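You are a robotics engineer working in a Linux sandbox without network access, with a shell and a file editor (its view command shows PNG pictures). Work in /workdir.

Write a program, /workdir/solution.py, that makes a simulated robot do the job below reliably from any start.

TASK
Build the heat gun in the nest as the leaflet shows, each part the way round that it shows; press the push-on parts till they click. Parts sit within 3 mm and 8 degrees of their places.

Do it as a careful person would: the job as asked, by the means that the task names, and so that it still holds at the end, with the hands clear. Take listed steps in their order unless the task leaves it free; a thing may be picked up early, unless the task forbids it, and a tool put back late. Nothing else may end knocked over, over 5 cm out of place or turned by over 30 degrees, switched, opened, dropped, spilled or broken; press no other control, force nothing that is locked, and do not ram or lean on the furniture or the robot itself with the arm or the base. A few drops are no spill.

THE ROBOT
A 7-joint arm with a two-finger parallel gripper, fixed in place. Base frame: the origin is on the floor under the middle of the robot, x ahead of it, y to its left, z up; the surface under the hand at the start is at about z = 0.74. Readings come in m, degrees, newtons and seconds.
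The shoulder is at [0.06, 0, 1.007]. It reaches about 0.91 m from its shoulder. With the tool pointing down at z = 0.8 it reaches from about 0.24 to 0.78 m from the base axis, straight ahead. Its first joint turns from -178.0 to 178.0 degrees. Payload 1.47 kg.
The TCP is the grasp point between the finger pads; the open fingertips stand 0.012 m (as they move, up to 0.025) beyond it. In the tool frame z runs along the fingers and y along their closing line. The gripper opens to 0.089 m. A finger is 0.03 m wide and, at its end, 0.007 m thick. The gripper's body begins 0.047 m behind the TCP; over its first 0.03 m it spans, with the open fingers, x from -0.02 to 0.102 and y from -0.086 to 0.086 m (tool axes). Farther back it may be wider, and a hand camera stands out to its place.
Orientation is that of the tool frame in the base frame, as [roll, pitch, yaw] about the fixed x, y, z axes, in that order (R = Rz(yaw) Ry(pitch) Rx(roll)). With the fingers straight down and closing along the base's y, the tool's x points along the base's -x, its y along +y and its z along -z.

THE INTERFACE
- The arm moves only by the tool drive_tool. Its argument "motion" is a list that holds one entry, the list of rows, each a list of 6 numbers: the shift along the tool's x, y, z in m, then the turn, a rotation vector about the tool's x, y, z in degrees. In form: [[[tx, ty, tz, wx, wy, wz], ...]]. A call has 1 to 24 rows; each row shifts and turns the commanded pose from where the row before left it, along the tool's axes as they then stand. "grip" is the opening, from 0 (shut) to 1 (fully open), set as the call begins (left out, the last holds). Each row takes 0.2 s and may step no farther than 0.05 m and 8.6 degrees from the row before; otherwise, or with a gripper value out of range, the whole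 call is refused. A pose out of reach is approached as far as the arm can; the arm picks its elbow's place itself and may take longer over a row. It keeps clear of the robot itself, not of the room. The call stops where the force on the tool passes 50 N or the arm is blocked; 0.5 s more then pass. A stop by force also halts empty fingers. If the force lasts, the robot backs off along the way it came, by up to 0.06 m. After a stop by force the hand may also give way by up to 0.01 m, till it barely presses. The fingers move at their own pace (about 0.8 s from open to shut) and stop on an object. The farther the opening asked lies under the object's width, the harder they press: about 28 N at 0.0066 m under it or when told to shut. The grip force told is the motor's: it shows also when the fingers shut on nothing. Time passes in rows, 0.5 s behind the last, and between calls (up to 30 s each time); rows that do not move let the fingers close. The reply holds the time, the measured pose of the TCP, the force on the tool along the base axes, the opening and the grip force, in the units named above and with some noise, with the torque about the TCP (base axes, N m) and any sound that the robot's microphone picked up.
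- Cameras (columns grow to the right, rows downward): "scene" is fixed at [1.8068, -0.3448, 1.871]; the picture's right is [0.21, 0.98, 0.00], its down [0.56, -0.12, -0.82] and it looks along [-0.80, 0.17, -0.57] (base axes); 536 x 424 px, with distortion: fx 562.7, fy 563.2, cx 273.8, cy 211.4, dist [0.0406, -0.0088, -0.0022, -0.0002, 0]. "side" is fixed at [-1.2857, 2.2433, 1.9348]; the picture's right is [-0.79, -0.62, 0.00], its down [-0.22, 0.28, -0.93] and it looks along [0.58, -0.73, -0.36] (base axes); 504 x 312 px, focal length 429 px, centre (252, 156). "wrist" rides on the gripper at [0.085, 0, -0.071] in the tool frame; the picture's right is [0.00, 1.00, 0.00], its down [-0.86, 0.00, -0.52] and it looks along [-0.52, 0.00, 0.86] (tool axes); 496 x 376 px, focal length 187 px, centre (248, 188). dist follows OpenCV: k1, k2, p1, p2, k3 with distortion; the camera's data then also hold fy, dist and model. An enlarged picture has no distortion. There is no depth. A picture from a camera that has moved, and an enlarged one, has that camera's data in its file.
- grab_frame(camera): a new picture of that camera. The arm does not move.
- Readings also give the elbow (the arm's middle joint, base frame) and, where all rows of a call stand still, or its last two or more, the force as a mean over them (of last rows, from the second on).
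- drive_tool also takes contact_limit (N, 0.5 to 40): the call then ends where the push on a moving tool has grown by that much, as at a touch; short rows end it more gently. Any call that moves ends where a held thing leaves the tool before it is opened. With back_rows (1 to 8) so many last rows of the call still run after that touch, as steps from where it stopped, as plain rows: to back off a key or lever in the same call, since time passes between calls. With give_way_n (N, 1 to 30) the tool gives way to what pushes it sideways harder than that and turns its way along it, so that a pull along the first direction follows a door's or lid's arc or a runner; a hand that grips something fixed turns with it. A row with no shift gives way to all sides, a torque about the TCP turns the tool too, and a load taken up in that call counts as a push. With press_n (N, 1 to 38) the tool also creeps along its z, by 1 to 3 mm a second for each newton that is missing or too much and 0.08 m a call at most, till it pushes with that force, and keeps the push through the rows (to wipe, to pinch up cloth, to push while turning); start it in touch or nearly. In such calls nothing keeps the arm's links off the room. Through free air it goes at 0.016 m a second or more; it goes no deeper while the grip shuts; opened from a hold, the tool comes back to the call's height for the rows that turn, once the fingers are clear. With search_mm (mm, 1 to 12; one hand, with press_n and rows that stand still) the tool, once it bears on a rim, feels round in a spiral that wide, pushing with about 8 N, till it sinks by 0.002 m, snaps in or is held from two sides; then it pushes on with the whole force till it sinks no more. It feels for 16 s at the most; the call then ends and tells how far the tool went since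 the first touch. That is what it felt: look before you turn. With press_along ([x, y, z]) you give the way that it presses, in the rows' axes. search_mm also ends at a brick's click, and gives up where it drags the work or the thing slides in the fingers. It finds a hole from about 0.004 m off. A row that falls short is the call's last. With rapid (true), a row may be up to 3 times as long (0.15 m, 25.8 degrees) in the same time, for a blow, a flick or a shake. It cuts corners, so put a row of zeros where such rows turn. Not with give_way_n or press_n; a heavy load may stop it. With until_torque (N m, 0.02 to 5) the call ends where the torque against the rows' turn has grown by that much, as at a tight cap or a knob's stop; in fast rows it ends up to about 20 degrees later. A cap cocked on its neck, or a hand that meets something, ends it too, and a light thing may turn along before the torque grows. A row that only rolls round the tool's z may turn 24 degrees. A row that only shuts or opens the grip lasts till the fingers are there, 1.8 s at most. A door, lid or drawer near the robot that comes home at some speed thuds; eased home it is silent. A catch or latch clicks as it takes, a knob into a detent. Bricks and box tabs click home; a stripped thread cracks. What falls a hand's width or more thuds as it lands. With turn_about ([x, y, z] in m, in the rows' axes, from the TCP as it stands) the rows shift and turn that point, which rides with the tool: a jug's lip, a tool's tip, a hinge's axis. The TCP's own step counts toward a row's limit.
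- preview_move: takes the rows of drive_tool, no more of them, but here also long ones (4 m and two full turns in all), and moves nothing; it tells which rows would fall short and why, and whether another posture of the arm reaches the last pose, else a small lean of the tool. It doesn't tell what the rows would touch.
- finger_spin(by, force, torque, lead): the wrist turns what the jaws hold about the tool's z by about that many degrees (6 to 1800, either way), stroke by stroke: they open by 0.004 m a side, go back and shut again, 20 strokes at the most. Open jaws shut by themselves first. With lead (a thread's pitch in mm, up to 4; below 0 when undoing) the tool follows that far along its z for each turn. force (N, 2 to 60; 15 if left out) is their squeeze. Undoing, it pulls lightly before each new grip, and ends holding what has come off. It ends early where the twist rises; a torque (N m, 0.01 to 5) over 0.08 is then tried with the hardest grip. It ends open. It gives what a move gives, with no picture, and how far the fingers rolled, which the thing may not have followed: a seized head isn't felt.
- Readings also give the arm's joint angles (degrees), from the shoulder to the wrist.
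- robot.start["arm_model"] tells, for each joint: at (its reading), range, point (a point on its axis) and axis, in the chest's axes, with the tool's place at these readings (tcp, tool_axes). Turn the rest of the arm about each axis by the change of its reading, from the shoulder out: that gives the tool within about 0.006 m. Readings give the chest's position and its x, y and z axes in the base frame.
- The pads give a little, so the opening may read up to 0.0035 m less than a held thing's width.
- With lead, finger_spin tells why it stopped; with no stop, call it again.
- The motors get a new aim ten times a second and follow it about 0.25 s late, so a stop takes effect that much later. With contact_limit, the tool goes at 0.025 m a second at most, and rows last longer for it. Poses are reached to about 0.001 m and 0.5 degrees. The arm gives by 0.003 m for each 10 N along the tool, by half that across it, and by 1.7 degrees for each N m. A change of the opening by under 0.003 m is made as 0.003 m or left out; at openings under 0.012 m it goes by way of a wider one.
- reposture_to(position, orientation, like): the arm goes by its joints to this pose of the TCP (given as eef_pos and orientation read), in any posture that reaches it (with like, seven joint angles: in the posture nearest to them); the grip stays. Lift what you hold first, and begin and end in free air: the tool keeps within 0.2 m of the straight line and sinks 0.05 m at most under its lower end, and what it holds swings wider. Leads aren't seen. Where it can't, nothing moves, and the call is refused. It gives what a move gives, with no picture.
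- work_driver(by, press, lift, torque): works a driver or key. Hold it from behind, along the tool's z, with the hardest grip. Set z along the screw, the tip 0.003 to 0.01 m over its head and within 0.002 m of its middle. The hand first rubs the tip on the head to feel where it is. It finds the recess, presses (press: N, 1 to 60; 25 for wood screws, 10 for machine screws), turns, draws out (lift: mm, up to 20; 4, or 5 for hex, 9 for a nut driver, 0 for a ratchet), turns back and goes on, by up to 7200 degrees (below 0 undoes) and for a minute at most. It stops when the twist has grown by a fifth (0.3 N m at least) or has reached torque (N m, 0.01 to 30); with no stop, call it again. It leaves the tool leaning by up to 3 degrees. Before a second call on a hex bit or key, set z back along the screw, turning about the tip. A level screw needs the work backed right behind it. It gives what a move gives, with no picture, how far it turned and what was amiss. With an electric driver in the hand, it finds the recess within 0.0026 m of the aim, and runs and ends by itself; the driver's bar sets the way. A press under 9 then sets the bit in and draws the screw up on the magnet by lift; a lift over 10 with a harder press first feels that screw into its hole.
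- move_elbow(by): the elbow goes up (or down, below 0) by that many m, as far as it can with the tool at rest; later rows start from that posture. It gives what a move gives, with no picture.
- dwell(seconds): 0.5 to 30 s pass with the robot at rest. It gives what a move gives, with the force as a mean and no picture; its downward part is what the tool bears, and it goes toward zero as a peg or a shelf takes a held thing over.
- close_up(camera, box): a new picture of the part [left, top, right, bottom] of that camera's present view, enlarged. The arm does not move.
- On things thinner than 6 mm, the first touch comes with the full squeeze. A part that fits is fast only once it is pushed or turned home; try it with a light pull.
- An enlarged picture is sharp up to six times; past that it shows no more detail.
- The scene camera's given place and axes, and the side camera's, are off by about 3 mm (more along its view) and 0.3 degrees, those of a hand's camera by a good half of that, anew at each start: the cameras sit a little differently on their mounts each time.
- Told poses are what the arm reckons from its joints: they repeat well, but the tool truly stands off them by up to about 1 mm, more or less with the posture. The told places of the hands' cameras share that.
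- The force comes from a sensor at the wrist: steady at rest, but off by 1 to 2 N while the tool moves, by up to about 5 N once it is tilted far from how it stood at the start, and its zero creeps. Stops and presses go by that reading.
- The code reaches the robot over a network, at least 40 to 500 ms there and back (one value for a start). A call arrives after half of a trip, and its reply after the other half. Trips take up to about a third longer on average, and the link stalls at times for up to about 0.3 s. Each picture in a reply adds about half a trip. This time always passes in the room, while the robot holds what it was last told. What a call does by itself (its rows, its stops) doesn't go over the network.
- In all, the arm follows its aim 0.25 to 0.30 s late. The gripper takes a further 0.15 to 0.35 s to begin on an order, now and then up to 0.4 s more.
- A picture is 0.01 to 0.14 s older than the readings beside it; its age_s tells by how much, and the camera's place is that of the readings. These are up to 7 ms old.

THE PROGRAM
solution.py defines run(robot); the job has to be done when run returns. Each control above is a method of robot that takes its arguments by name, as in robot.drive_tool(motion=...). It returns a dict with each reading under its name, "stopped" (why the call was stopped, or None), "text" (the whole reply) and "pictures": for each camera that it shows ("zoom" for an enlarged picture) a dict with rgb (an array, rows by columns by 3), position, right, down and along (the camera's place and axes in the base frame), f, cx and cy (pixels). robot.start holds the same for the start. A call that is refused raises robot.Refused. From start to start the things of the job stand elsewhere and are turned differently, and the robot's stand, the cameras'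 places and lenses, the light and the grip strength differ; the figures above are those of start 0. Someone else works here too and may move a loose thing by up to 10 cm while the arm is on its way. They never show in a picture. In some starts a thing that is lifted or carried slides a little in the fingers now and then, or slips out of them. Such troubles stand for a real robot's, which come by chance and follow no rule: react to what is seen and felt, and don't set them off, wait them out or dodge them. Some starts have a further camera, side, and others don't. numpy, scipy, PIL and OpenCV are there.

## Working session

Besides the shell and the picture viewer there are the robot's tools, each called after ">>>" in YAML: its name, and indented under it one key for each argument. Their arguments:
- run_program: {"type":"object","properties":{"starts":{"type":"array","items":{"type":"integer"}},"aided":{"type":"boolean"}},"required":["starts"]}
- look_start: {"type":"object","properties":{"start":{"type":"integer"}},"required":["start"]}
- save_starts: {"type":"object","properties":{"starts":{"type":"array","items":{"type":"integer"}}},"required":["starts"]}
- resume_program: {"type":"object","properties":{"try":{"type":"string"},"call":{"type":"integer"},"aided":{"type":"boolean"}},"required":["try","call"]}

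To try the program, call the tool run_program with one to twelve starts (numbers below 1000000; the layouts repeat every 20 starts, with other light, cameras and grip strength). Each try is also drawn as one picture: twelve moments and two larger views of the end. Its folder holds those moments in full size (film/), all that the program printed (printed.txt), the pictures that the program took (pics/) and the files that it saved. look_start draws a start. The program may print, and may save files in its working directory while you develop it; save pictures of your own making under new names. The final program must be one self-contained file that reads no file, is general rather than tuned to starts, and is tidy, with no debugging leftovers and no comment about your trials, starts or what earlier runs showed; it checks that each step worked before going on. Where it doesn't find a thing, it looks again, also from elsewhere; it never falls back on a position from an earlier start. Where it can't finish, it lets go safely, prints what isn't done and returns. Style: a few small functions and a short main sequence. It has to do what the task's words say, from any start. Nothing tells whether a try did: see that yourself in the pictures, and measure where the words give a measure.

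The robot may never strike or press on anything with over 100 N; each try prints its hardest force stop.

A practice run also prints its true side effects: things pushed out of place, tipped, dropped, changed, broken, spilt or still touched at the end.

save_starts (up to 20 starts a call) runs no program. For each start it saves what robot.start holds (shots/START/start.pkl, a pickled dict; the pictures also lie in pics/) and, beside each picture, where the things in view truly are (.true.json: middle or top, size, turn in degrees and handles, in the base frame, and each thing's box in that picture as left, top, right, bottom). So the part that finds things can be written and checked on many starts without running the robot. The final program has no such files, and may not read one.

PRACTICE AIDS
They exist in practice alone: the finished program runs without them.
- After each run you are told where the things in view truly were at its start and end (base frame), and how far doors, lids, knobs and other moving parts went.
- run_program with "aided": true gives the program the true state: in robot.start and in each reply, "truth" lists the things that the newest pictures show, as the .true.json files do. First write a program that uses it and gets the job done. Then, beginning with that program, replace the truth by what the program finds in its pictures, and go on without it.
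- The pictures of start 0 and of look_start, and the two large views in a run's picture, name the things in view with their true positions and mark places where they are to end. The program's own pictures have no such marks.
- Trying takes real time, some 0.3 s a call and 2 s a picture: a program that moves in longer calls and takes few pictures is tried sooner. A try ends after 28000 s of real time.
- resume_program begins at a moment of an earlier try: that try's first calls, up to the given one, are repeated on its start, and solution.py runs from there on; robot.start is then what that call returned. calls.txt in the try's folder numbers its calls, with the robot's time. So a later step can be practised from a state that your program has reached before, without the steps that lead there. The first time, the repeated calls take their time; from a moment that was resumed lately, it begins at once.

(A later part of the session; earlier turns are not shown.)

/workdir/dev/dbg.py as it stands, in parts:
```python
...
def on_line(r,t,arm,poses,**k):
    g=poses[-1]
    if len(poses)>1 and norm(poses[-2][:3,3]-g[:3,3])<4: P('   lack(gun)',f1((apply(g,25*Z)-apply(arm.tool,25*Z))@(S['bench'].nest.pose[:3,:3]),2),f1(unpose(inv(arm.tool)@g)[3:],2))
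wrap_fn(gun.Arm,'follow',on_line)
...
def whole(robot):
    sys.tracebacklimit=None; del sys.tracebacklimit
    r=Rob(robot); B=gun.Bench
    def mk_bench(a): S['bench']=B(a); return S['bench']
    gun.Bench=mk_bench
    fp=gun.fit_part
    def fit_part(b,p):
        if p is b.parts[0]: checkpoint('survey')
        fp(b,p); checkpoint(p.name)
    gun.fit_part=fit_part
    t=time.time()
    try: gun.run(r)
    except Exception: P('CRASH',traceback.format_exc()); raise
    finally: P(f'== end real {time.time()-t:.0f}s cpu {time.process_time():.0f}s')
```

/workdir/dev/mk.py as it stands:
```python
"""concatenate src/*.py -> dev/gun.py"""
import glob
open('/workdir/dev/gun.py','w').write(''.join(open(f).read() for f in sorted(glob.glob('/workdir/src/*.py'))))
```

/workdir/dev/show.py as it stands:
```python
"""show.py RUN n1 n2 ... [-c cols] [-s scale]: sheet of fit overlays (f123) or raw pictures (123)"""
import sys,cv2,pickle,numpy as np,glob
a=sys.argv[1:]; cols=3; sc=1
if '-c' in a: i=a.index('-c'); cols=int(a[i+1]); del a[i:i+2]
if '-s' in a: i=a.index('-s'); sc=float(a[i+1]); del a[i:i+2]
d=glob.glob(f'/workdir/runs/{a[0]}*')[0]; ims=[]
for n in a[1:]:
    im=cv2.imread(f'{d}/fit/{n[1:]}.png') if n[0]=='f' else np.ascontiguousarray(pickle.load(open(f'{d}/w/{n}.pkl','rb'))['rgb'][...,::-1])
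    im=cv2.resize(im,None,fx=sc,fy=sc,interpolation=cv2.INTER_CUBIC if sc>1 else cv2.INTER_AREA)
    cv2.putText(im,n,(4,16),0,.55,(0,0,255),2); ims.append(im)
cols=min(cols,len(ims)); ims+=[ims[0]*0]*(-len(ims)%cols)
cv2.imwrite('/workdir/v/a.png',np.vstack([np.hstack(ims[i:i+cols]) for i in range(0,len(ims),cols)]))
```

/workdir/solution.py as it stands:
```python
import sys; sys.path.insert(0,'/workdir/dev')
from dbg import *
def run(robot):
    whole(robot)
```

```bash
cd /workdir && sed -i "s/    if len(poses)>1 and norm(poses\[-2\]\[:3,3\]-g\[:3,3\])<4: P/    if S['bench'].nest.pose is not None and len(poses)>1 and norm(poses[-2][:3,3]-g[:3,3])<4: P/; s/    except Exception: P('CRASH',traceback.format_exc()); raise/    except Exception: P('CRASH',traceback.format_exc()); print('CRASH, see log')/" dev/dbg.py
```

```text
(no output)
```

>>> run_program:
  starts: [0,2]

```text
start 0: the program ran to its end; ended at 876 s after 407 calls; force stops 0; side effects: none; picture: runs/028_start0/film.png
truly, at the start (base frame, m): lower housing half middle [0.522, -0.114, 0.758], turned 105.0 degrees; air grille middle [0.54, -0.386, 0.774], turned 5.0 degrees; vane ring middle [0.543, -0.43, 0.774], turned 2.0 degrees; heater cartridge middle [0.605, -0.365, 0.772], turned -2.0 degrees; fan motor middle [0.318, -0.278, 0.767], turned 133.0 degrees; ceramic cutout middle [0.484, 0.225, 0.754], turned 78.0 degrees; trigger switch middle [0.374, 0.495, 0.754], turned -2.0 degrees; speed board middle [0.299, 0.216, 0.754], turned 143.0 degrees; block capacitor middle [0.276, 0.432, 0.754], turned -7.0 degrees; mains inlet middle [0.441, 0.203, 0.755], turned 95.0 degrees; trigger middle [0.284, 0.05, 0.751], turned 57.0 degrees; fan wheel middle [0.318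, -0.189, 0.748], turned -149.0 degrees; upper housing half middle [0.538, 0.389, 0.759], turned 109.0 degrees; heat shield middle [0.536, -0.319, 0.778], turned -86.0 degrees; spot nozzle middle [0.446, -0.515, 0.755], turned -49.0 degrees; grip pad middle [0.399, -0.367, 0.745], turned -49.0 degrees
truly, at the end (base frame, m): lower housing half middle [0.444, 0.05, 0.783], turned -92.0 degrees; air grille middle [0.54, -0.386, 0.774], turned 86.0 degrees; vane ring middle [0.515, 0.043, 0.793], turned 177.0 degrees; heater cartridge middle [0.511, -0.034, 0.794], turned -2.0 degrees; fan motor middle [0.516, 0.08, 0.793], turned -3.0 degrees; ceramic cutout middle [0.484, 0.225, 0.754], turned 78.0 degrees; trigger switch middle [0.374, 0.495, 0.754], turned -2.0 degrees; speed board middle [0.299, 0.216, 0.754], turned 143.0 degrees; block capacitor middle [0.276, 0.432, 0.754], turned -7.0 degrees; mains inlet middle [0.441, 0.203, 0.755], turned 95.0 degrees; trigger middle [0.284, 0.05, 0.751], turned 57.0 degrees; fan wheel middle [0.517, 0.102, 0.793], turned 178.0 degrees; upper housing half middle [0.538, 0.389, 0.759], turned 109.0 degrees; heat shield middle [0.536, -0.319, 0.778], turned -109.0 degrees; spot nozzle middle [0.446, -0.515, 0.755], turned -49.0 degrees; grip pad middle [0.399, -0.367, 0.745], turned -49.0 degrees
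Stopped: not found: fan wheel. Not fitted: fan wheel, air grille, trigger, switch, board, cutout, inlet, capacitor, upper half, heat shield, nozzle, knob, grip pad

start 2: the program ran to its end; ended at 1573 s after 908 calls; force stops 0; side effects: hg upper is still touched; picture: runs/028_start2/film.png
truly, at the start (base frame, m): lower housing half middle [0.448, 0.148, 0.758], turned -52.0 degrees; air grille middle [0.738, 0.126, 0.774], turned 42.0 degrees; vane ring middle [0.766, 0.093, 0.774], turned 39.0 degrees; heater cartridge middle [0.778, 0.182, 0.772], turned 35.0 degrees; fan motor middle [0.648, -0.076, 0.767], turned 134.0 degrees; ceramic cutout middle [0.195, 0.253, 0.754], turned -149.0 degrees; trigger switch middle [0.146, 0.287, 0.754], turned 171.0 degrees; speed board middle [0.064, 0.495, 0.754], turned -160.0 degrees; block capacitor middle [0.138, 0.413, 0.754], turned 83.0 degrees; mains inlet middle [0.337, 0.558, 0.755], turned 140.0 degrees; trigger middle [-0.025, 0.527, 0.751], turned 13.0 degrees; fan wheel middle [0.747, -0.027, 0.748], turned 98.0 degrees; upper housing half middle [0.215, 0.723, 0.759], turned 69.0 degrees; heat shield middle [0.695, 0.178, 0.778], turned -49.0 degrees; spot nozzle middle [0.588, 0.048, 0.755], turned -43.0 degrees; grip pad middle [0.614, -0.012, 0.745], turned 133.0 degrees
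truly, at the end (base frame, m): lower housing half middle [0.344, 0.352, 0.783], turned -45.0 degrees; air grille middle [0.331, 0.463, 0.793], turned 45.0 degrees; vane ring middle [0.396, 0.398, 0.793], turned -136.0 degrees; heater cartridge middle [0.452, 0.344, 0.793], turned -135.0 degrees; fan motor middle [0.371, 0.424, 0.793], turned -135.0 degrees; ceramic cutout middle [0.358, 0.379, 0.792], turned 121.0 degrees; trigger switch middle [0.331, 0.372, 0.792], turned -59.0 degrees; speed board middle [0.303, 0.347, 0.792], turned -60.0 degrees; mains inlet middle [0.258, 0.321, 0.793], turned -60.0 degrees; trigger middle [0.343, 0.35, 0.793], turned -58.0 degrees; fan wheel middle [0.354, 0.441, 0.793], turned 45.0 degrees; upper housing half middle [0.224, 0.715, 0.867], turned 67.0 degrees; heat shield middle [0.694, 0.177, 0.778], turned -96.0 degrees; spot nozzle middle [0.588, 0.048, 0.755], turned -43.0 degrees; grip pad middle [0.614, -0.012, 0.745], turned 133.0 degrees; heat knob middle [0.619, 0.329, 0.747], turned -175.0 degrees
Stopped: the arm was stopped on its way. Not fitted: lower half, upper half, heat shield, nozzle, knob, grip pad
CRASH, see log
```

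```bash
cd /workdir; cat > dev/lg <<'EOF'
#!/bin/bash
# lg RUN[_startS] [pattern] [width]: filtered log
grep -hE "${2:-fit |plan |search|left the|==|!!|heard|thud|stopped|back |calib}" /workdir/runs/$1/log.txt /workdir/runs/$1_*/log.txt 2>/dev/null | sed -e 's/the force on the tool changed by as much as was.*/TOUCH/; s/ M\[[^]]*\] J\[[^]]*\]//; s/contact_limit/cl/' | cut -c1-${3:-190}
EOF
sed -i "s#d=glob.glob(f'/workdir/runs/{a\[0\]}\*')\[0\]#d=(glob.glob(f'/workdir/runs/{a[0]}')+glob.glob(f'/workdir/runs/{a[0]}_*'))[0]#" dev/show.py
dev/lg 028_start0 "==|!!|heard|left the" 150; echo; dev/lg 028_start2 "==|!!|heard|left the" 150
```

```text
== checkpoint survey call 117
== checkpoint lower half call 140
== checkpoint heater call 162
== checkpoint vane ring call 191
== checkpoint motor call 212
   !! take the grip missed
  !! build_in the grip missed
   !! take the grip missed
  !! build_in the grip missed
   !! take the grip missed
  !! build_in the grip missed
  !! recover not found: fan wheel
 !! fit_part not found: fan wheel
== end real 774s cpu 329s

== checkpoint survey call 84
== checkpoint lower half call 108
== checkpoint heater call 143
== checkpoint vane ring call 168
    !! sight the lower half is not where it was
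   !! line_up the lower half is not where it was
  !! build_in the lower half is not where it was
== checkpoint motor call 219
    !! sight the fan wheel is not where it was
   !! take the fan wheel is not where it was
  !! build_in the fan wheel is not where it was
   #327 t710 1r [0.0 -0.0 0.0] {'grip': 0.0} -> [364.7 435.0 826.7] F[-13.6 10.8 12.2] g31.2/28 heard: snap
== checkpoint fan wheel call 333
== checkpoint air grille call 367
== checkpoint trigger call 389
== checkpoint switch call 412
== checkpoint board call 440
== checkpoint cutout call 461
== checkpoint inlet call 484
== checkpoint capacitor call 507
   !! insert the upper half does not go in
  !! build_in the upper half does not go in
   !! insert the upper half does not go in
  !! build_in the upper half does not go in
   !! insert the upper half does not go in
  !! build_in the upper half does not go in
   !! insert the upper half does not go in
  !! build_in the upper half does not go in
   !! insert the upper half does not go in
  !! build_in the upper half does not go in
   !! lay_down the arm was stopped on its way
  !! recover the arm was stopped on its way
 !! fit_part the arm was stopped on its way
  !! lay_down the arm was stopped on its way
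 !! stand_clear the arm was stopped on its way
== end real 1705s cpu 306s
```

```bash
cd /workdir && dev/lg 028_start0 "." 170 | sed -n '/thread_wheel/,/find_again\|recover/p' | grep -v lack | cut -c1-170 | head -70
```

```text
  > thread_wheel fan wheel
   #239 t649 16r [1.3 -0.3 45.2]  -> [516.0 121.5 834.9] F[-0.3 -0.1 0.0] g16.0/28 
   #240 t650 3r [0.0 -0.2 0.2]  -> [516.9 121.6 834.8] F[-0.2 0.0 -0.1] g16.0/28 
   #241 t652 3r [-0.3 -0.1 0.2]  -> [516.2 122.1 834.1] F[-0.1 0.2 -0.1] g16.0/28 
   #242 t654 9r [0.1 6.5 -0.0] {'cl': 3} -> [516.6 115.1 834.1] F[-0.4 0.0 -0.2] g16.0/28 
   > follow_motor 
    fit motor [243] [0.43 0.25 0.00 0.00 -0.00 -0.20] score 0.57 [0.60]
   #244 t657 7r [0.3 5.3 -0.0] {'cl': 3} -> [515.6 109.1 834.4] F[-0.4 -0.4 -0.6] g16.0/28 
   > follow_motor 
    fit motor [245] [-0.55 -0.37 0.00 -0.00 0.00 0.46] score 0.60 [0.64]
  #246 t659 1r [-0.0 0.0 0.0] {'grip': 0.23} -> [515.9 110.2 834.7] F[-0.3 0.0 -0.1] g20.4/0 
 > drive_home fan wheel
  > squeeze_wheel 
   #247 t662 7r [0.6 14.8 -8.2] {'grip': 1} -> [515.8 85.6 843.4] F[-0.4 -0.2 -0.3] g88.4/0 
   #248 t665 13r [0.3 -7.2 23.8] {'cl': 4} -> [516.0 86.4 819.0] F[-0.2 -0.2 0.1] g88.4/0 
   #249 t671 1r [0.0 0.0 0.0] {'grip': 0.0} -> [516.5 86.8 821.0] F[-1.1 -0.9 3.2] g70.0/28 
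   #250 t672 4r [0.0 -0.0 0.0] {'press_n': 4} -> [516.5 83.6 820.8] F[0.9 3.4 1.5] g70.0/28 
   #251 t674 4r [0.0 -0.0 0.0] {'press_n': 10} -> [516.9 81.4 820.8] F[-0.4 8.4 1.0] g70.4/28 
   #252 t676 4r [-0.0 0.0 0.0] {'press_n': 18} -> [516.5 78.7 821.4] F[-1.0 15.7 1.8] g70.8/28 
   #253 t677 4r [-0.0 -0.0 0.0] {'press_n': 26} -> [516.8 77.2 822.5] F[0.0 24.4 0.7] g70.8/28 
   #254 t679 4r [0.0 -0.0 0.0] {'press_n': 34} -> [517.1 75.1 824.0] F[-0.8 32.1 1.7] g71.2/28 
   #255 t680 4r [0.0 0.0 -0.0] {'press_n': 1} -> [517.3 76.7 822.7] F[-1.1 4.4 7.1] g71.6/28 
   #256 t683 1r [-0.0 0.0 0.0] {'grip': 1} -> [517.0 78.0 823.5] F[-0.2 0.0 0.0] g88.8/0 
 > check_seat fan wheel
  > sight fan wheel
   #257 t685 8r [-76.8 -17.8 -55.7]  -> [440.0 107.0 868.0] F[0.0 0.0 -0.1] g88.8/0 
   #259 t688 7r [76.2 -2.6 -1.7]  -> [516.3 109.5 868.5] F[-0.2 -0.1 0.1] g88.8/0 
   fit fan wheel [258, 260] [6.72 2.39 9.36 -0.68 -4.40 -1.76] score 0.30 [0.42 0.33]
 > build_in fan wheel
  > plan_seating fan wheel
   plan fan wheel 5.7s merit 8.8 w16 spread 6.0 short 0.0 tip [39.8 1.3 14.9] z [-0.00 -0.00 -1.00] x [0.01 1.00 -0.00] pick [-4 2 -15] place [0 0 -14]
  > take fan wheel
   > sight fan wheel
    #261 t696 7r [-71.7 2.3 4.8] {'grip': 0.315} -> [444.6 108.3 864.6] F[-0.2 0.1 -0.1] g28.4/0 
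    #263 t699 7r [74.9 0.1 -1.2]  -> [519.6 105.3 865.4] F[-0.2 0.0 -0.3] g28.4/0 
    fit fan wheel [262, 264] [1.61 0.69 -0.33 0.02 0.22 -0.11] score 0.29 [0.35 0.37]
   #265 t702 4r [0.8 1.0 10.7]  -> [519.7 103.7 853.7] F[-0.1 -0.3 0.0] g28.4/0 
   #266 t703 3r [0.1 0.1 -0.2]  -> [519.7 103.7 854.1] F[-0.2 -0.2 -0.1] g28.4/0 
   #267 t704 3r [0.1 0.1 -0.1]  -> [519.8 103.7 853.9] F[-0.3 -0.2 -0.2] g28.4/0 
   #268 t706 4r [0.3 -0.7 11.3] {'cl': 6} -> [520.3 104.0 843.0] F[-0.3 -0.1 -0.1] g28.4/0 
   #269 t707 1r [0.0 -0.0 0.0] {'grip': 0.0} -> [520.3 104.0 843.1] F[-0.2 -0.1 -0.1] g0.0/21 
   !! take the grip missed
  !! build_in the grip missed
 > recover 
```

```bash
cd /workdir && dev/lg 028_start2 "." 170 | sed -n '/thread_wheel/,/checkpoint fan/p' | grep -v lack | cut -c1-170 | head -70; dev/lg 023 "." | sed -n '/squeeze_wheel/,+9p'; python dev/show.py 028_start0 f238 f243 f245 f258 f260 f264 -c 3 -s 0.8
```

```text
  > thread_wheel fan wheel
   #277 t641 17r [-2.6 -6.1 48.0]  -> [343.7 453.4 832.3] F[-0.4 -0.1 -0.7] g16.0/28 
   #278 t642 3r [-0.1 0.1 0.5]  -> [343.8 453.5 831.5] F[-0.3 0.1 -0.1] g16.0/28 
   #279 t644 3r [-0.2 0.1 0.2]  -> [344.2 452.6 831.2] F[-0.6 0.1 0.0] g16.0/28 
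   #280 t646 8r [-0.2 6.3 0.5] {'cl': 3} -> [348.8 448.7 831.7] F[-0.6 1.0 0.6] g16.0/28 
   > follow_motor 
    fit motor [281] [2.81 -0.45 0.01 -0.00 0.02 0.58] score 0.54 [0.62]
   #282 t648 7r [-1.1 5.0 0.6] {'cl': 3} -> [350.3 446.9 832.3] F[-0.5 1.5 0.1] g16.0/28 stopped in row 7: TOUCH
   > follow_motor 
    fit motor [283] [2.77 -0.16 -0.01 0.00 0.00 0.04] score 0.53 [0.58]
   #284 t651 7r [-1.4 4.9 1.5] {'cl': 3} -> [349.8 446.4 831.5] F[0.2 0.8 -0.2] g16.0/28 stopped in row 5: TOUCH
   > follow_motor 
    fit motor [285] [0.44 0.27 -0.02 0.00 -0.00 0.13] score 0.56 [0.61]
   #286 t652 3r [-0.2 -4.5 0.1]  -> [346.3 449.3 830.5] F[-0.5 0.2 -0.3] g16.0/28 
   #287 t653 1r [0.8 1.6 -0.1]  -> [348.4 448.8 830.5] F[-0.2 -0.2 -0.3] g16.0/28 
   #288 t654 3r [-0.1 -0.1 -0.2]  -> [348.0 448.5 831.6] F[-0.4 0.1 -0.4] g16.0/28 
   #289 t656 3r [0.1 -0.1 0.2]  -> [348.4 448.5 831.1] F[-0.4 -0.3 -0.1] g16.0/28 
   #290 t658 8r [-0.2 6.3 0.5] {'cl': 3} -> [352.1 445.9 831.8] F[-0.3 1.7 -0.1] g16.0/28 stopped in row 8: TOUCH
   > follow_motor 
    fit motor [291] [1.78 0.31 -0.02 0.00 -0.01 -0.61] score 0.52 [0.58]
   #292 t660 7r [-0.4 4.9 1.1] {'cl': 3} -> [351.6 446.1 831.0] F[-0.6 1.3 0.1] g16.0/28 stopped in row 4: TOUCH
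   > follow_motor 
    fit motor [293] [0.02 0.39 -0.03 0.00 0.01 -0.06] score 0.54 [0.59]
   #294 t662 3r [0.6 -4.1 -0.3]  -> [348.8 448.8 830.8] F[-0.2 0.1 -0.2] g16.0/28 
   #295 t663 1r [-0.7 1.3 0.8]  -> [349.6 448.5 830.6] F[-0.5 0.8 0.7] g16.0/27 
   #296 t664 3r [-0.2 0.2 0.1]  -> [349.3 448.2 830.7] F[0.2 0.7 1.6] g16.0/28 
   #297 t666 3r [-0.1 0.2 0.2]  -> [349.4 448.1 830.6] F[-1.1 0.9 1.9] g16.0/28 
   #298 t668 9r [-0.2 6.6 0.6] {'cl': 3} -> [351.6 446.1 830.5] F[-0.5 1.5 0.3] g16.0/28 stopped in row 8: TOUCH
   > follow_motor 
    fit motor [299] [0.36 -0.14 -0.01 0.00 0.00 -0.30] score 0.51 [0.56]
   #300 t669 2r [-0.3 -3.8 0.0]  -> [349.1 448.2 830.4] F[0.9 -0.6 2.4] g16.0/27 
   #301 t670 1r [-0.0 1.4 -1.4]  -> [348.8 448.2 830.4] F[0.0 0.2 0.4] g16.0/27 
   #302 t671 3r [0.0 0.5 -0.5]  -> [349.5 447.5 831.1] F[-0.6 0.9 0.2] g16.0/28 
   #303 t673 3r [0.1 0.1 -0.2]  -> [349.4 447.4 831.9] F[-0.2 0.3 -0.3] g16.0/28 
   #304 t675 9r [-0.0 6.6 0.5] {'cl': 3} -> [351.9 446.5 831.9] F[-0.3 1.0 0.1] g16.0/28 stopped in row 6: TOUCH
   > follow_motor 
    fit motor [305] [-0.32 -0.38 -0.00 -0.00 0.01 -0.09] score 0.51 [0.57]
   #306 t676 3r [-1.1 -4.0 -0.2]  -> [347.4 448.0 831.7] F[0.8 0.6 -0.3] g16.0/27 
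   #307 t677 1r [-0.5 1.5 0.9]  -> [348.7 446.6 831.0] F[0.8 1.9 0.2] g16.0/28 
   #308 t679 9r [-0.0 6.4 0.5] {'cl': 3} -> [349.7 446.1 830.6] F[0.2 2.1 -0.3] g16.0/28 stopped in row 7: TOUCH
   > follow_motor 
    fit motor [309] [-0.52 -0.05 -0.01 -0.00 0.01 -0.08] score 0.53 [0.58]
   #310 t681 2r [-0.1 -3.2 -0.6]  -> [346.7 447.6 830.7] F[0.7 0.4 0.1] g16.0/28 
   #311 t682 1r [2.1 1.4 1.1]  -> [348.8 448.2 829.9] F[-0.8 0.7 0.7] g16.0/28 
   #312 t683 3r [0.3 0.1 -0.0]  -> [349.3 448.7 829.7] F[-0.5 0.2 -0.6] g16.0/28 
   #313 t685 9r [-0.0 6.6 0.4] {'cl': 3} -> [352.1 446.5 830.6] F[-1.1 1.2 0.0] g16.0/27 stopped in row 8: TOUCH
   > follow_motor 
    fit motor [314] [1.08 0.23 -0.02 -0.00 0.01 0.12] score 0.52 [0.57]
   #315 t687 2r [-0.0 -3.6 0.4]  -> [349.7 448.4 829.9] F[0.8 -1.1 2.3] g16.0/28 
   #316 t688 1r [0.1 1.5 -2.0]  -> [349.6 448.3 830.8] F[0.1 0.1 -0.6] g16.0/28 
   #317 t689 3r [0.1 0.4 -0.4]  -> [349.8 448.1 831.8] F[-0.6 0.4 -0.1] g16.0/28 
   #318 t690 3r [0.1 0.2 -0.1]  -> [351.4 447.9 831.6] F[0.0 0.4 -0.2] g16.0/28 
   #319 t691 3r [-0.2 -0.2 -0.2]  -> [350.3 448.1 832.4] F[-0.1 0.6 -0.2] g16.0/28 
   #320 t694 9r [-0.1 6.6 0.6] {'cl': 3} -> [355.2 443.8 832.4] F[-0.2 1.3 0.3] g16.0/28 
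   > follow_motor 
    fit motor [321] [-1.11 -0.38 -0.01 0.00 0.00 0.15] score 0.43 [0.48]
   #322 t696 6r [-0.7 4.3 0.4] {'cl': 3} -> [357.1 441.9 831.9] F[0.4 1.2 0.2] g16.0/28 stopped in row 6: TOUCH
   > follow_motor 
    fit motor [323] [-0.43 0.14 -0.00 -0.00 0.00 -0.67] score 0.65 [0.68]
  #324 t698 1r [0.0 -0.0 0.0] {'grip': 0.23} -> [356.3 442.0 831.7] F[-0.5 -0.2 -0.4] g20.4/0 
 > drive_home fan wheel
  > squeeze_wheel 
   #325 t701 8r [-1.4 17.9 -8.1] {'grip': 1} -> [374.2 423.4 842.3] F[-0.5 0.5 0.1] g88.8/0 
   #326 t704 13r [-0.5 -8.5 23.4] {'cl': 4} -> [374.4 423.0 817.1] F[-0.1 0.0 0.0] g88.8/0 
   #327 t710 1r [0.0 -0.0 0.0] {'grip': 0.0} -> [364.7 435.0 826.7] F[-13.6 10.8 12.2] g31.2/28 heard: snap
   #328 t711 4r [0.0 -0.0 0.0] {'press_n': 1} -> [360.5 440.6 828.7] F[-8.6 3.1 18.2] g20.4/28 
   #329 t714 1r [-0.0 -0.0 0.0] {'grip': 1} -> [359.7 441.1 828.8] F[-0.9 0.1 -0.1] g88.4/0 
 > check_seat fan wheel
  > sight fan wheel
   #330 t716 8r [-75.7 20.6 -46.8]  -> [312.8 376.4 866.1] F[-0.4 0.3 0.0] g88.4/0 
 > squeeze_wheel 
  #212 t498 7r [-5.8 14.7 -6.6] {'grip': 1} -> [516.1 136.8 842.7] F[0.6 0.1 0.3] g88.8/0 
  #213 t501 13r [0.0 -7.4 23.9] {'cl': 4} -> [516.3 136.7 818.7] F[-0.1 0.0 0.5] g88.8/0 
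     lack(gun) [0.34 -0.36 -1.03] [-0.06 -0.11 0.14]
  #214 t506 1r [-0.0 -0.0 0.0] {'grip': 0.0} -> [517.1 137.6 820.9] F[-0.8 -0.1 5.6] g72.8/28 
  #215 t508 4r [-0.0 -0.0 0.0] {'press_n': 4, 'press_along': [0.0027875800300364902, 0.9583547073680355, 0.28556695233010576]} -> [516.8 135.7 821.0] F[0.3 2.9 3.9] g72.8/28 
  #216 t510 4r [0.0 0.0 -0.0] {'press_n': 10, 'press_along': [0.004532875305220058, 0.9598323726702895, 0.28053746526193396]} -> [516.1 131.3 820.8] F[-0.1 7.7 2.8] g72.0/28 heard: snap
  #217 t511 4r [0.0 0.0 0.0] {'press_n': 1, 'press_along': [0.013265392668096829, 0.9621712300756117, 0.27212231325664327]} -> [516.3 131.8 820.8] F[0.0 1.1 4.3] g72.5/28 
  #218 t513 1r [-0.0 0.0 0.0] {'grip': 0.861} -> [516.5 131.8 821.3] F[0.1 -0.1 0.5] g76.4/0 
  #219 t515 6r [0.1 -5.4 -0.9] {'cl': 4} -> [516.5 134.9 817.7] F[-0.4 -0.5 0.7] g76.7/0 
```

View /workdir/v/a.png

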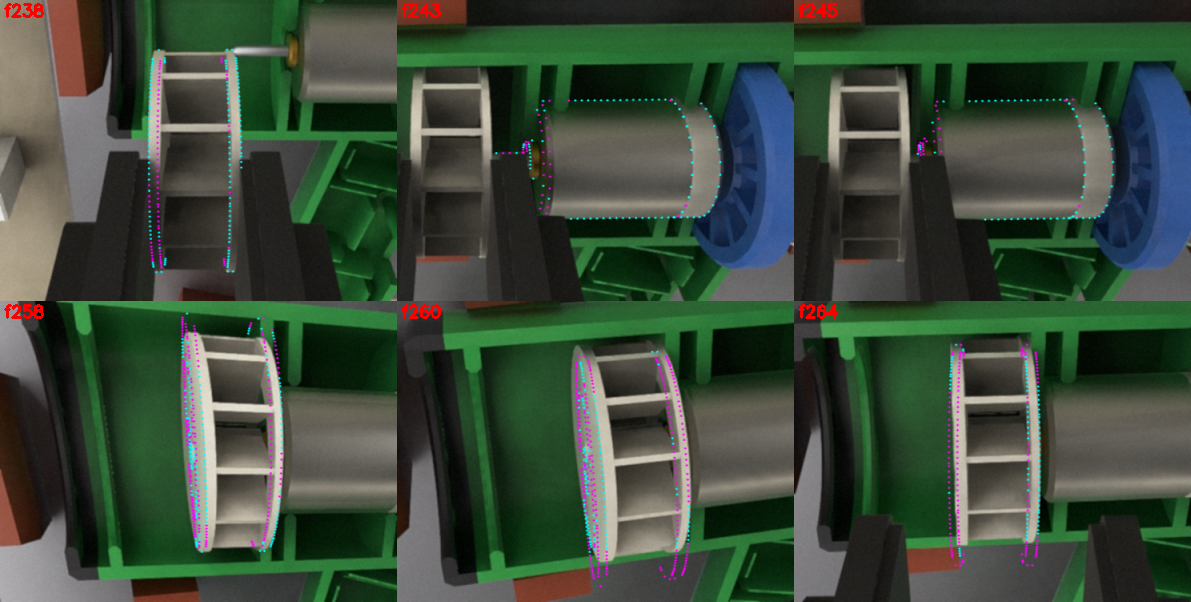

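```bash
cd /workdir && python -c "
import cv2
for i in range(4): print(cv2.imread(f'v/leaf{i}.png').shape)"
```

```text
(1504, 1984, 3)
(1504, 1984, 3)
(1504, 1984, 3)
(1504, 1984, 3)
```

View /workdir/v/leaf0.png

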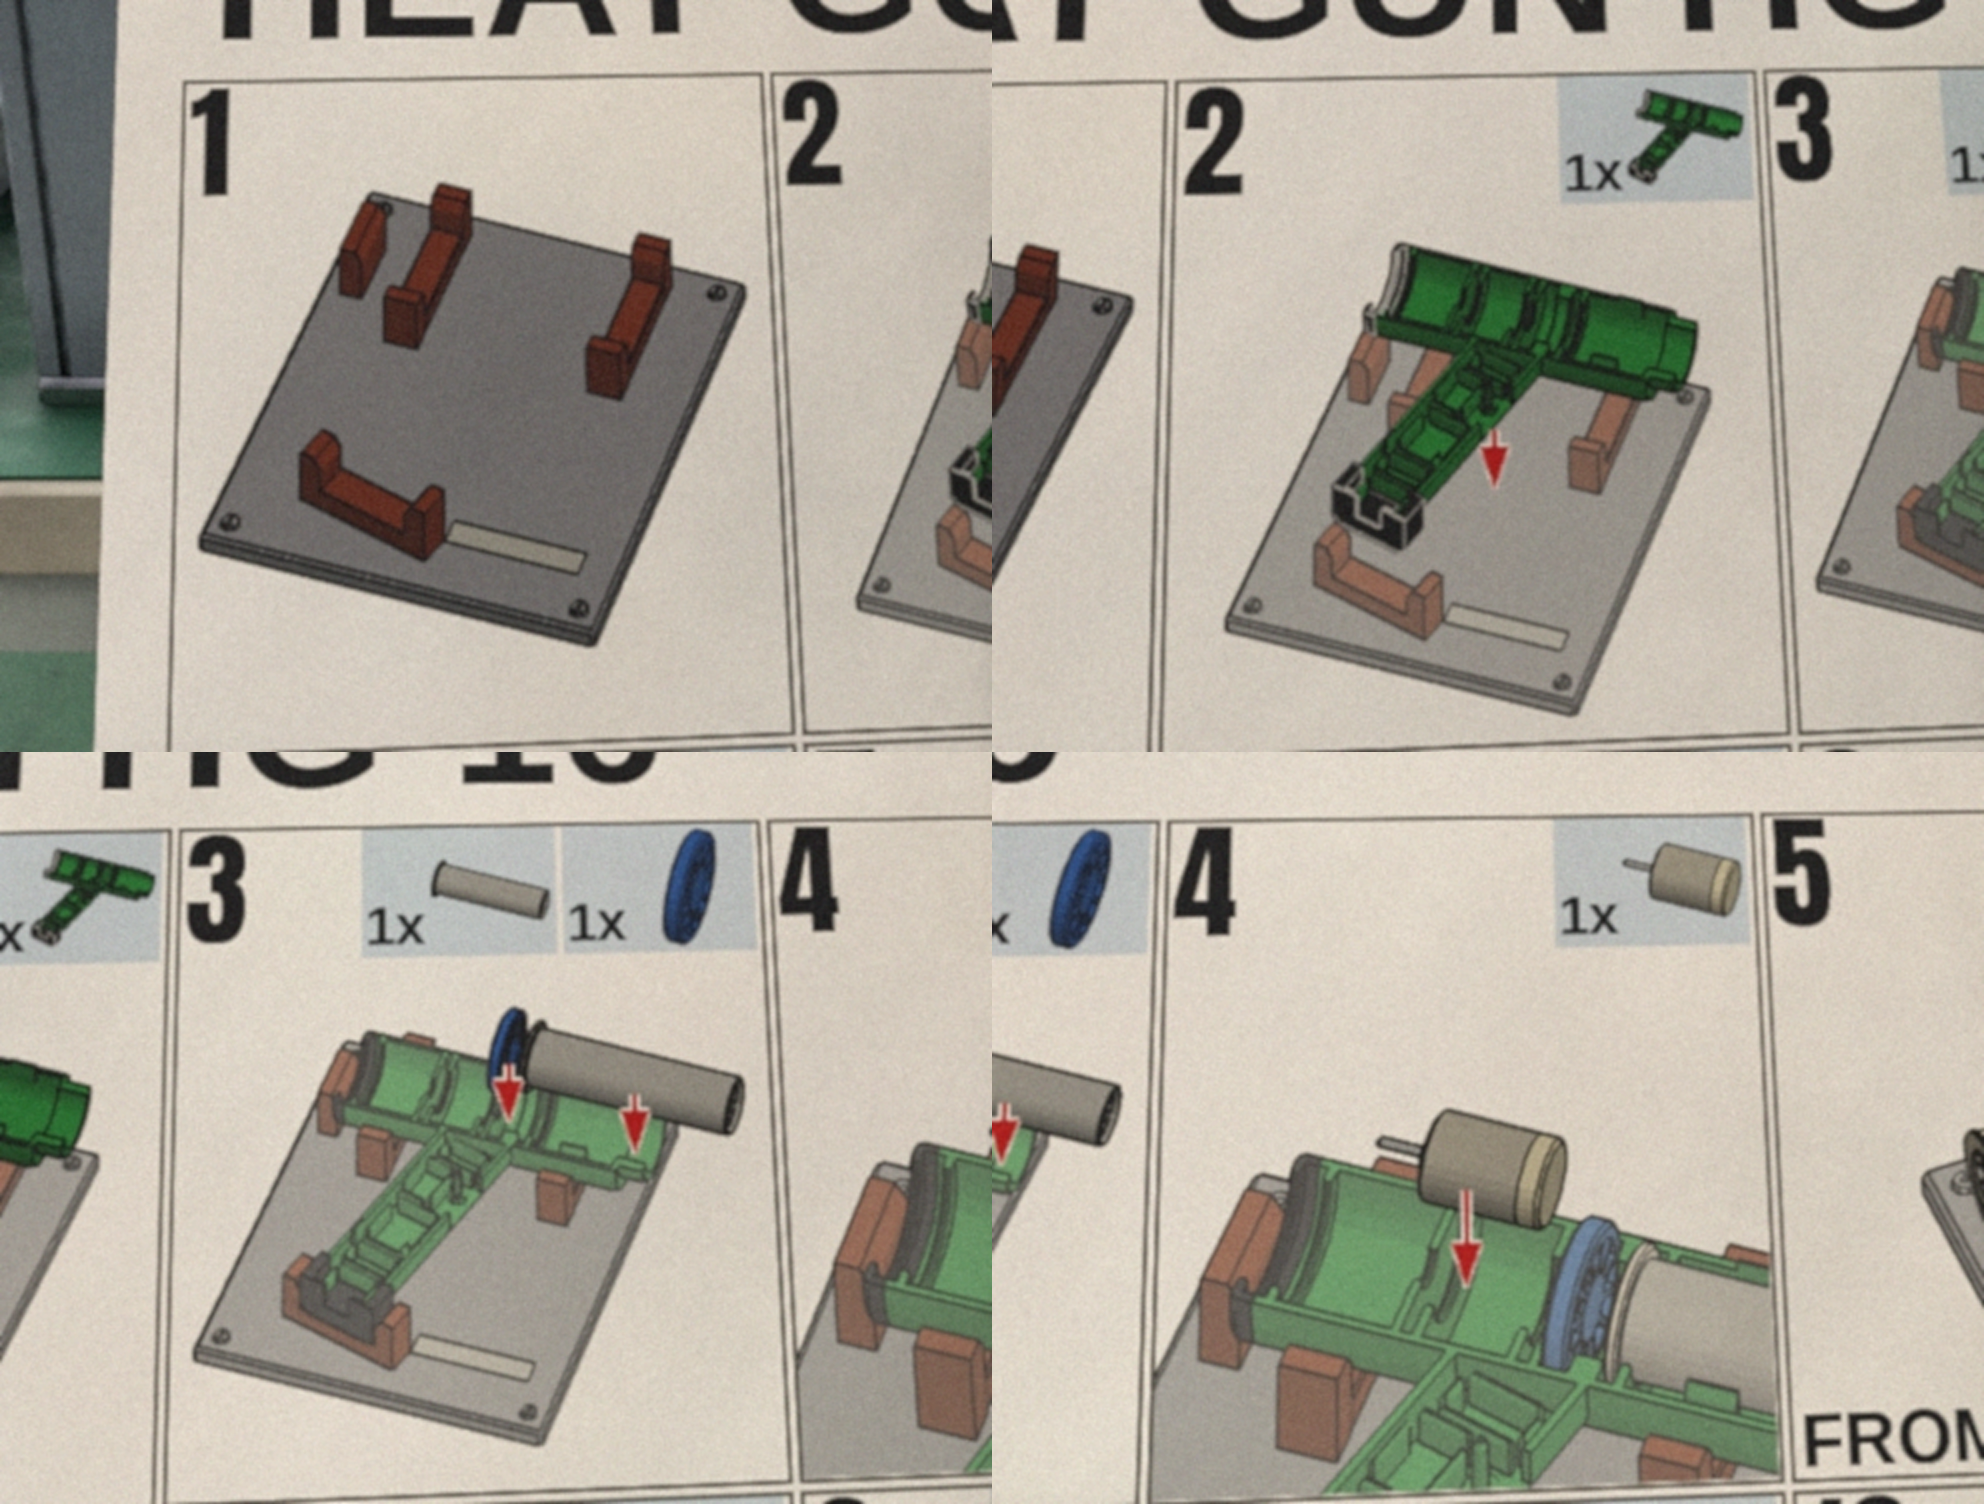

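View /workdir/v/leaf1.png

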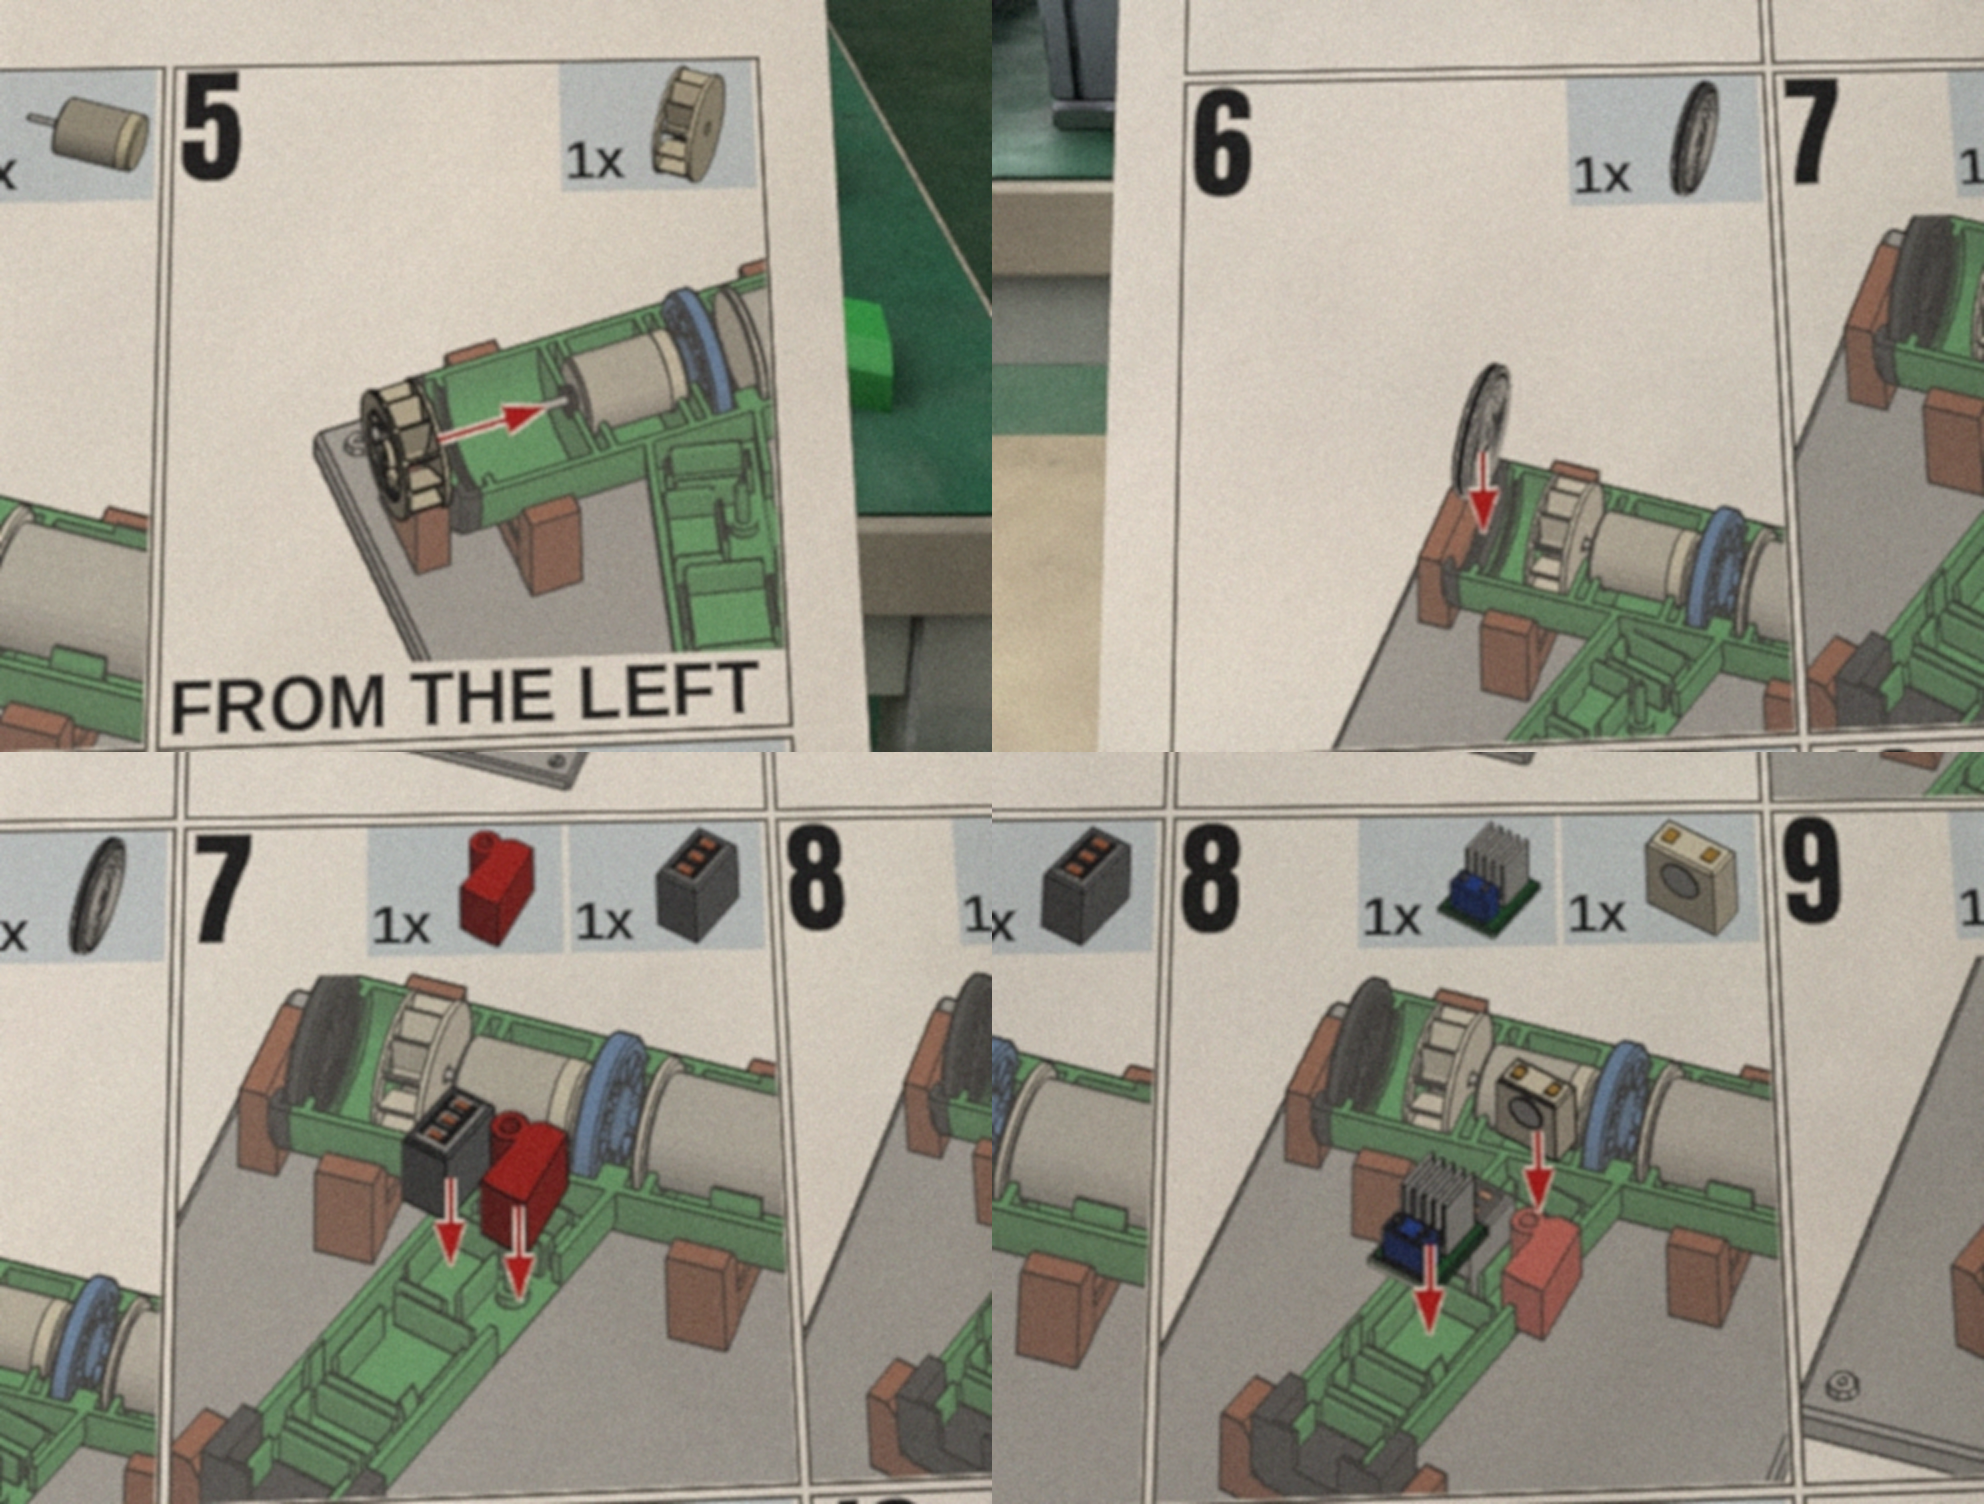

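```bash
cd /workdir && for r in 020 021 022; do echo "--- $r"; sed -n 3,40p runs/${r}_start15/solution.py | cut -c1-170; done; dev/lg 022 "." 175 | grep -v "lack(" | sed -e "s/, 'press_along[^}]*//" | tail -42
```

```text
--- 020
def run(robot):
    b=begin(robot,'019_start15/cp_b0.pkl'); a=b.arm; p=b.things['fan wheel']; way=gun.way_in(b,p)
    mo=b.things['motor']; N=b.nest.pose; mo.pose=pose(*7*way)@mo.pose
    def look():
        v=a.view(apply(N,[65,0,0]),70); T,s=gun.locate(mo.shape,mo.pose,[v],(3,.5,.5,.5,.5,1),(8,2,1,1,1,3),b.known(),N)
    tool=a.aim
    for k in range(1,22):
        a.drive([pose(*k*way)@tool]*3); P('back',k,round(way@(a.tool-tool)[:3,3],2),'F',f1(a.force@b.nest.pose[:3,:3]),f1(np.array(a.reply['torque'])@N[:3,:3],2),round(a.
        if k%4==0: look()
        if norm(a.force)>25 or a.clicked: break
    look(); a.view(apply(N,[65,0,0]),170)
--- 021
def run(robot):
    b=begin(robot,'019_start15/cp_b0.pkl'); a=b.arm; p=b.things['fan wheel']; way=gun.way_in(b,p)
    mo=b.things['motor']; N=b.nest.pose; mo.pose=pose(*7*way)@mo.pose
    def look():
        v=a.view(apply(N,[65,0,0]),70); T,s=gun.locate(mo.shape,mo.pose,[v],(3,.5,.5,.5,.5,1),(8,2,1,1,1,3),b.known(),N); return T
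    a.line(pose(*5*way)@pose(z=.5)@a.aim,1); gun.let_go(b,16); a.line(pose(z=45)@a.aim)
    T=look(); G=T@inv(N@mo.seat)@N; P('back G',f1(unpose(inv(N)@G)))
    tool=G@pose(66,0,10.2,ry=-17)@pose(rz=-90)@DOWN@pose(z=-finger_tip(76)+1.5)
    if strain(tool,a.shoulder)>5: tool=tool@pose(rz=180)
    P('back',f1(posture(tool,a.shoulder)))
    b.travel(pose(z=30)@tool,88.8); a.settle(pose(z=20)@tool,Z); a.line(tool,2,contact_limit=4); a.view(apply(N,[65,0,0]),150); checkpoint('pinch')
    a.grip(0); a.view(apply(N,[65,0,0]),150); a.grip(0); a.grip(88.8); a.line(pose(z=45)@a.aim); a.view(apply(N,[55,0,0]),90)
--- 022
def run(robot):
    b=begin(robot,'021_start15/cp_pinch.pkl'); a=b.arm; p=b.things['fan wheel']; way=gun.way_in(b,p); N=b.nest.pose
    a.grip(0); P(a.reply['text'][:1500])
    tool=a.aim
    for k in range(1,30):
        a.drive([pose(*1.5*k*way)@tool]*3); P('back',k,round(way@(a.tool-tool)[:3,3],2),'F',f1(a.force@b.nest.pose[:3,:3]),f1(np.array(a.reply['torque'])@N[:3,:3],2),roun
        if norm(a.force)>30 or a.clicked: break
    a.view(apply(N,[65,0,0]),120)
chest position: [0.0, -0.0, 1.0069]
chest axes: [[1.0, 0.0, 0.0001], [0.0, 1.0, 0.0], [-0.0001, 0.0, 1.0]]
#242 t539 3r [0.0 1.4 0.5]  -> [516.2 130.4 819.8] F[-1.3 1.8 4.1] g72.8/28 heard: snap
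back 1 -0.39 F [-1.8 -1.3 4.1] [0.01 0.58 -0.13] 72.8
#243 t540 3r [0.0 1.4 0.5]  -> [516.2 130.4 819.9] F[-1.6 2.9 4.1] g72.8/28 
back 2 -0.39 F [-2.9 -1.6 4.1] [-0.01 0.59 -0.18] 72.8
#244 t542 3r [0.0 1.4 0.5]  -> [516.2 130.2 820.1] F[-0.4 5.8 3.3] g72.8/28 
back 3 -0.19 F [-5.8 -0.4 3.3] [-0.01 0.65 -0.24] 72.8
#245 t543 3r [0.0 1.4 0.5]  -> [516.1 130.1 820.3] F[-0.6 7.1 2.8] g72.8/29 
back 4 -0.09 F [-7.1 -0.6 2.8] [0.02 0.68 -0.28] 72.8
#246 t544 3r [0.0 1.4 0.5]  -> [515.9 130.0 820.5] F[0.5 8.5 3.7] g72.8/28 
back 5 0.01 F [-8.5 0.5 3.7] [0.01 0.66 -0.30] 72.8
#247 t546 3r [0.0 1.4 0.5]  -> [515.9 129.9 820.7] F[-0.1 11.0 3.5] g72.5/28 
back 6 0.11 F [-11.0 -0.1 3.5] [0.02 0.70 -0.35] 72.5
#248 t547 3r [0.0 1.4 0.5]  -> [515.9 129.7 820.9] F[-0.5 12.4 3.5] g72.5/28 
back 7 0.31 F [-12.4 -0.5 3.5] [0.04 0.71 -0.37] 72.5
#249 t548 3r [0.0 1.4 0.5]  -> [515.6 129.3 821.3] F[1.0 14.1 3.2] g72.5/28 
back 8 0.71 F [-14.1 1.0 3.3] [0.04 0.77 -0.38] 72.5
#250 t550 3r [0.0 1.4 0.5]  -> [515.6 129.0 821.5] F[0.3 15.2 4.5] g72.5/29 
back 9 1.01 F [-15.2 0.3 4.6] [0.03 0.73 -0.42] 72.5
#251 t551 3r [0.0 1.4 0.5]  -> [515.7 128.8 821.5] F[-0.2 16.5 4.4] g72.8/28 
back 10 1.21 F [-16.5 -0.2 4.5] [0.02 0.76 -0.46] 72.8
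#252 t552 3r [0.0 1.4 0.5]  -> [515.7 128.3 821.8] F[0.8 17.9 4.2] g72.8/28 
back 11 1.71 F [-17.9 0.8 4.3] [0.09 0.79 -0.44] 72.8
#253 t553 3r [0.0 1.4 0.5]  -> [515.8 127.9 822.3] F[0.5 19.0 4.0] g72.8/27 
back 12 2.12 F [-19.0 0.5 4.1] [0.08 0.84 -0.48] 72.8
#254 t555 3r [0.0 1.4 0.5]  -> [515.9 127.4 822.4] F[-0.2 20.3 5.5] g72.8/28 
back 13 2.62 F [-20.3 -0.2 5.6] [0.05 0.79 -0.52] 72.8
#255 t556 3r [0.0 1.4 0.5]  -> [515.7 126.8 822.7] F[0.9 22.0 4.7] g72.8/28 
back 14 3.22 F [-22.0 0.9 4.8] [0.10 0.87 -0.56] 72.8
#256 t557 3r [0.0 1.4 0.5]  -> [516.0 126.2 823.1] F[0.7 23.4 4.4] g73.1/28 
back 15 3.82 F [-23.4 0.7 4.5] [0.08 0.93 -0.63] 73.1
#257 t559 3r [0.0 1.4 0.5]  -> [516.1 125.7 823.3] F[-0.3 24.5 5.9] g73.1/28 
back 16 4.32 F [-24.5 -0.3 6.0] [0.08 0.88 -0.67] 73.1
#258 t560 3r [0.0 1.4 0.5]  -> [516.0 125.1 823.5] F[0.9 26.0 5.7] g73.1/28 
back 17 4.92 F [-26.0 0.9 5.8] [0.10 0.94 -0.69] 73.1
#259 t561 3r [0.0 1.4 0.5]  -> [516.0 124.9 823.7] F[0.7 27.4 5.0] g73.1/28 
back 18 5.12 F [-27.4 0.7 5.1] [0.08 0.99 -0.69] 73.1
#260 t562 3r [0.0 1.4 0.5]  -> [516.1 124.7 823.9] F[2.4 28.8 3.9] g73.1/28 
back 19 5.32 F [-28.8 2.4 4.0] [0.07 1.05 -0.66] 73.1
#261 t564 3r [0.0 1.4 0.5]  -> [516.2 124.6 824.0] F[2.2 30.2 3.6] g73.6/28 
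back 20 5.42 F [-30.2 2.2 3.7] [0.06 1.09 -0.67] 73.6
```

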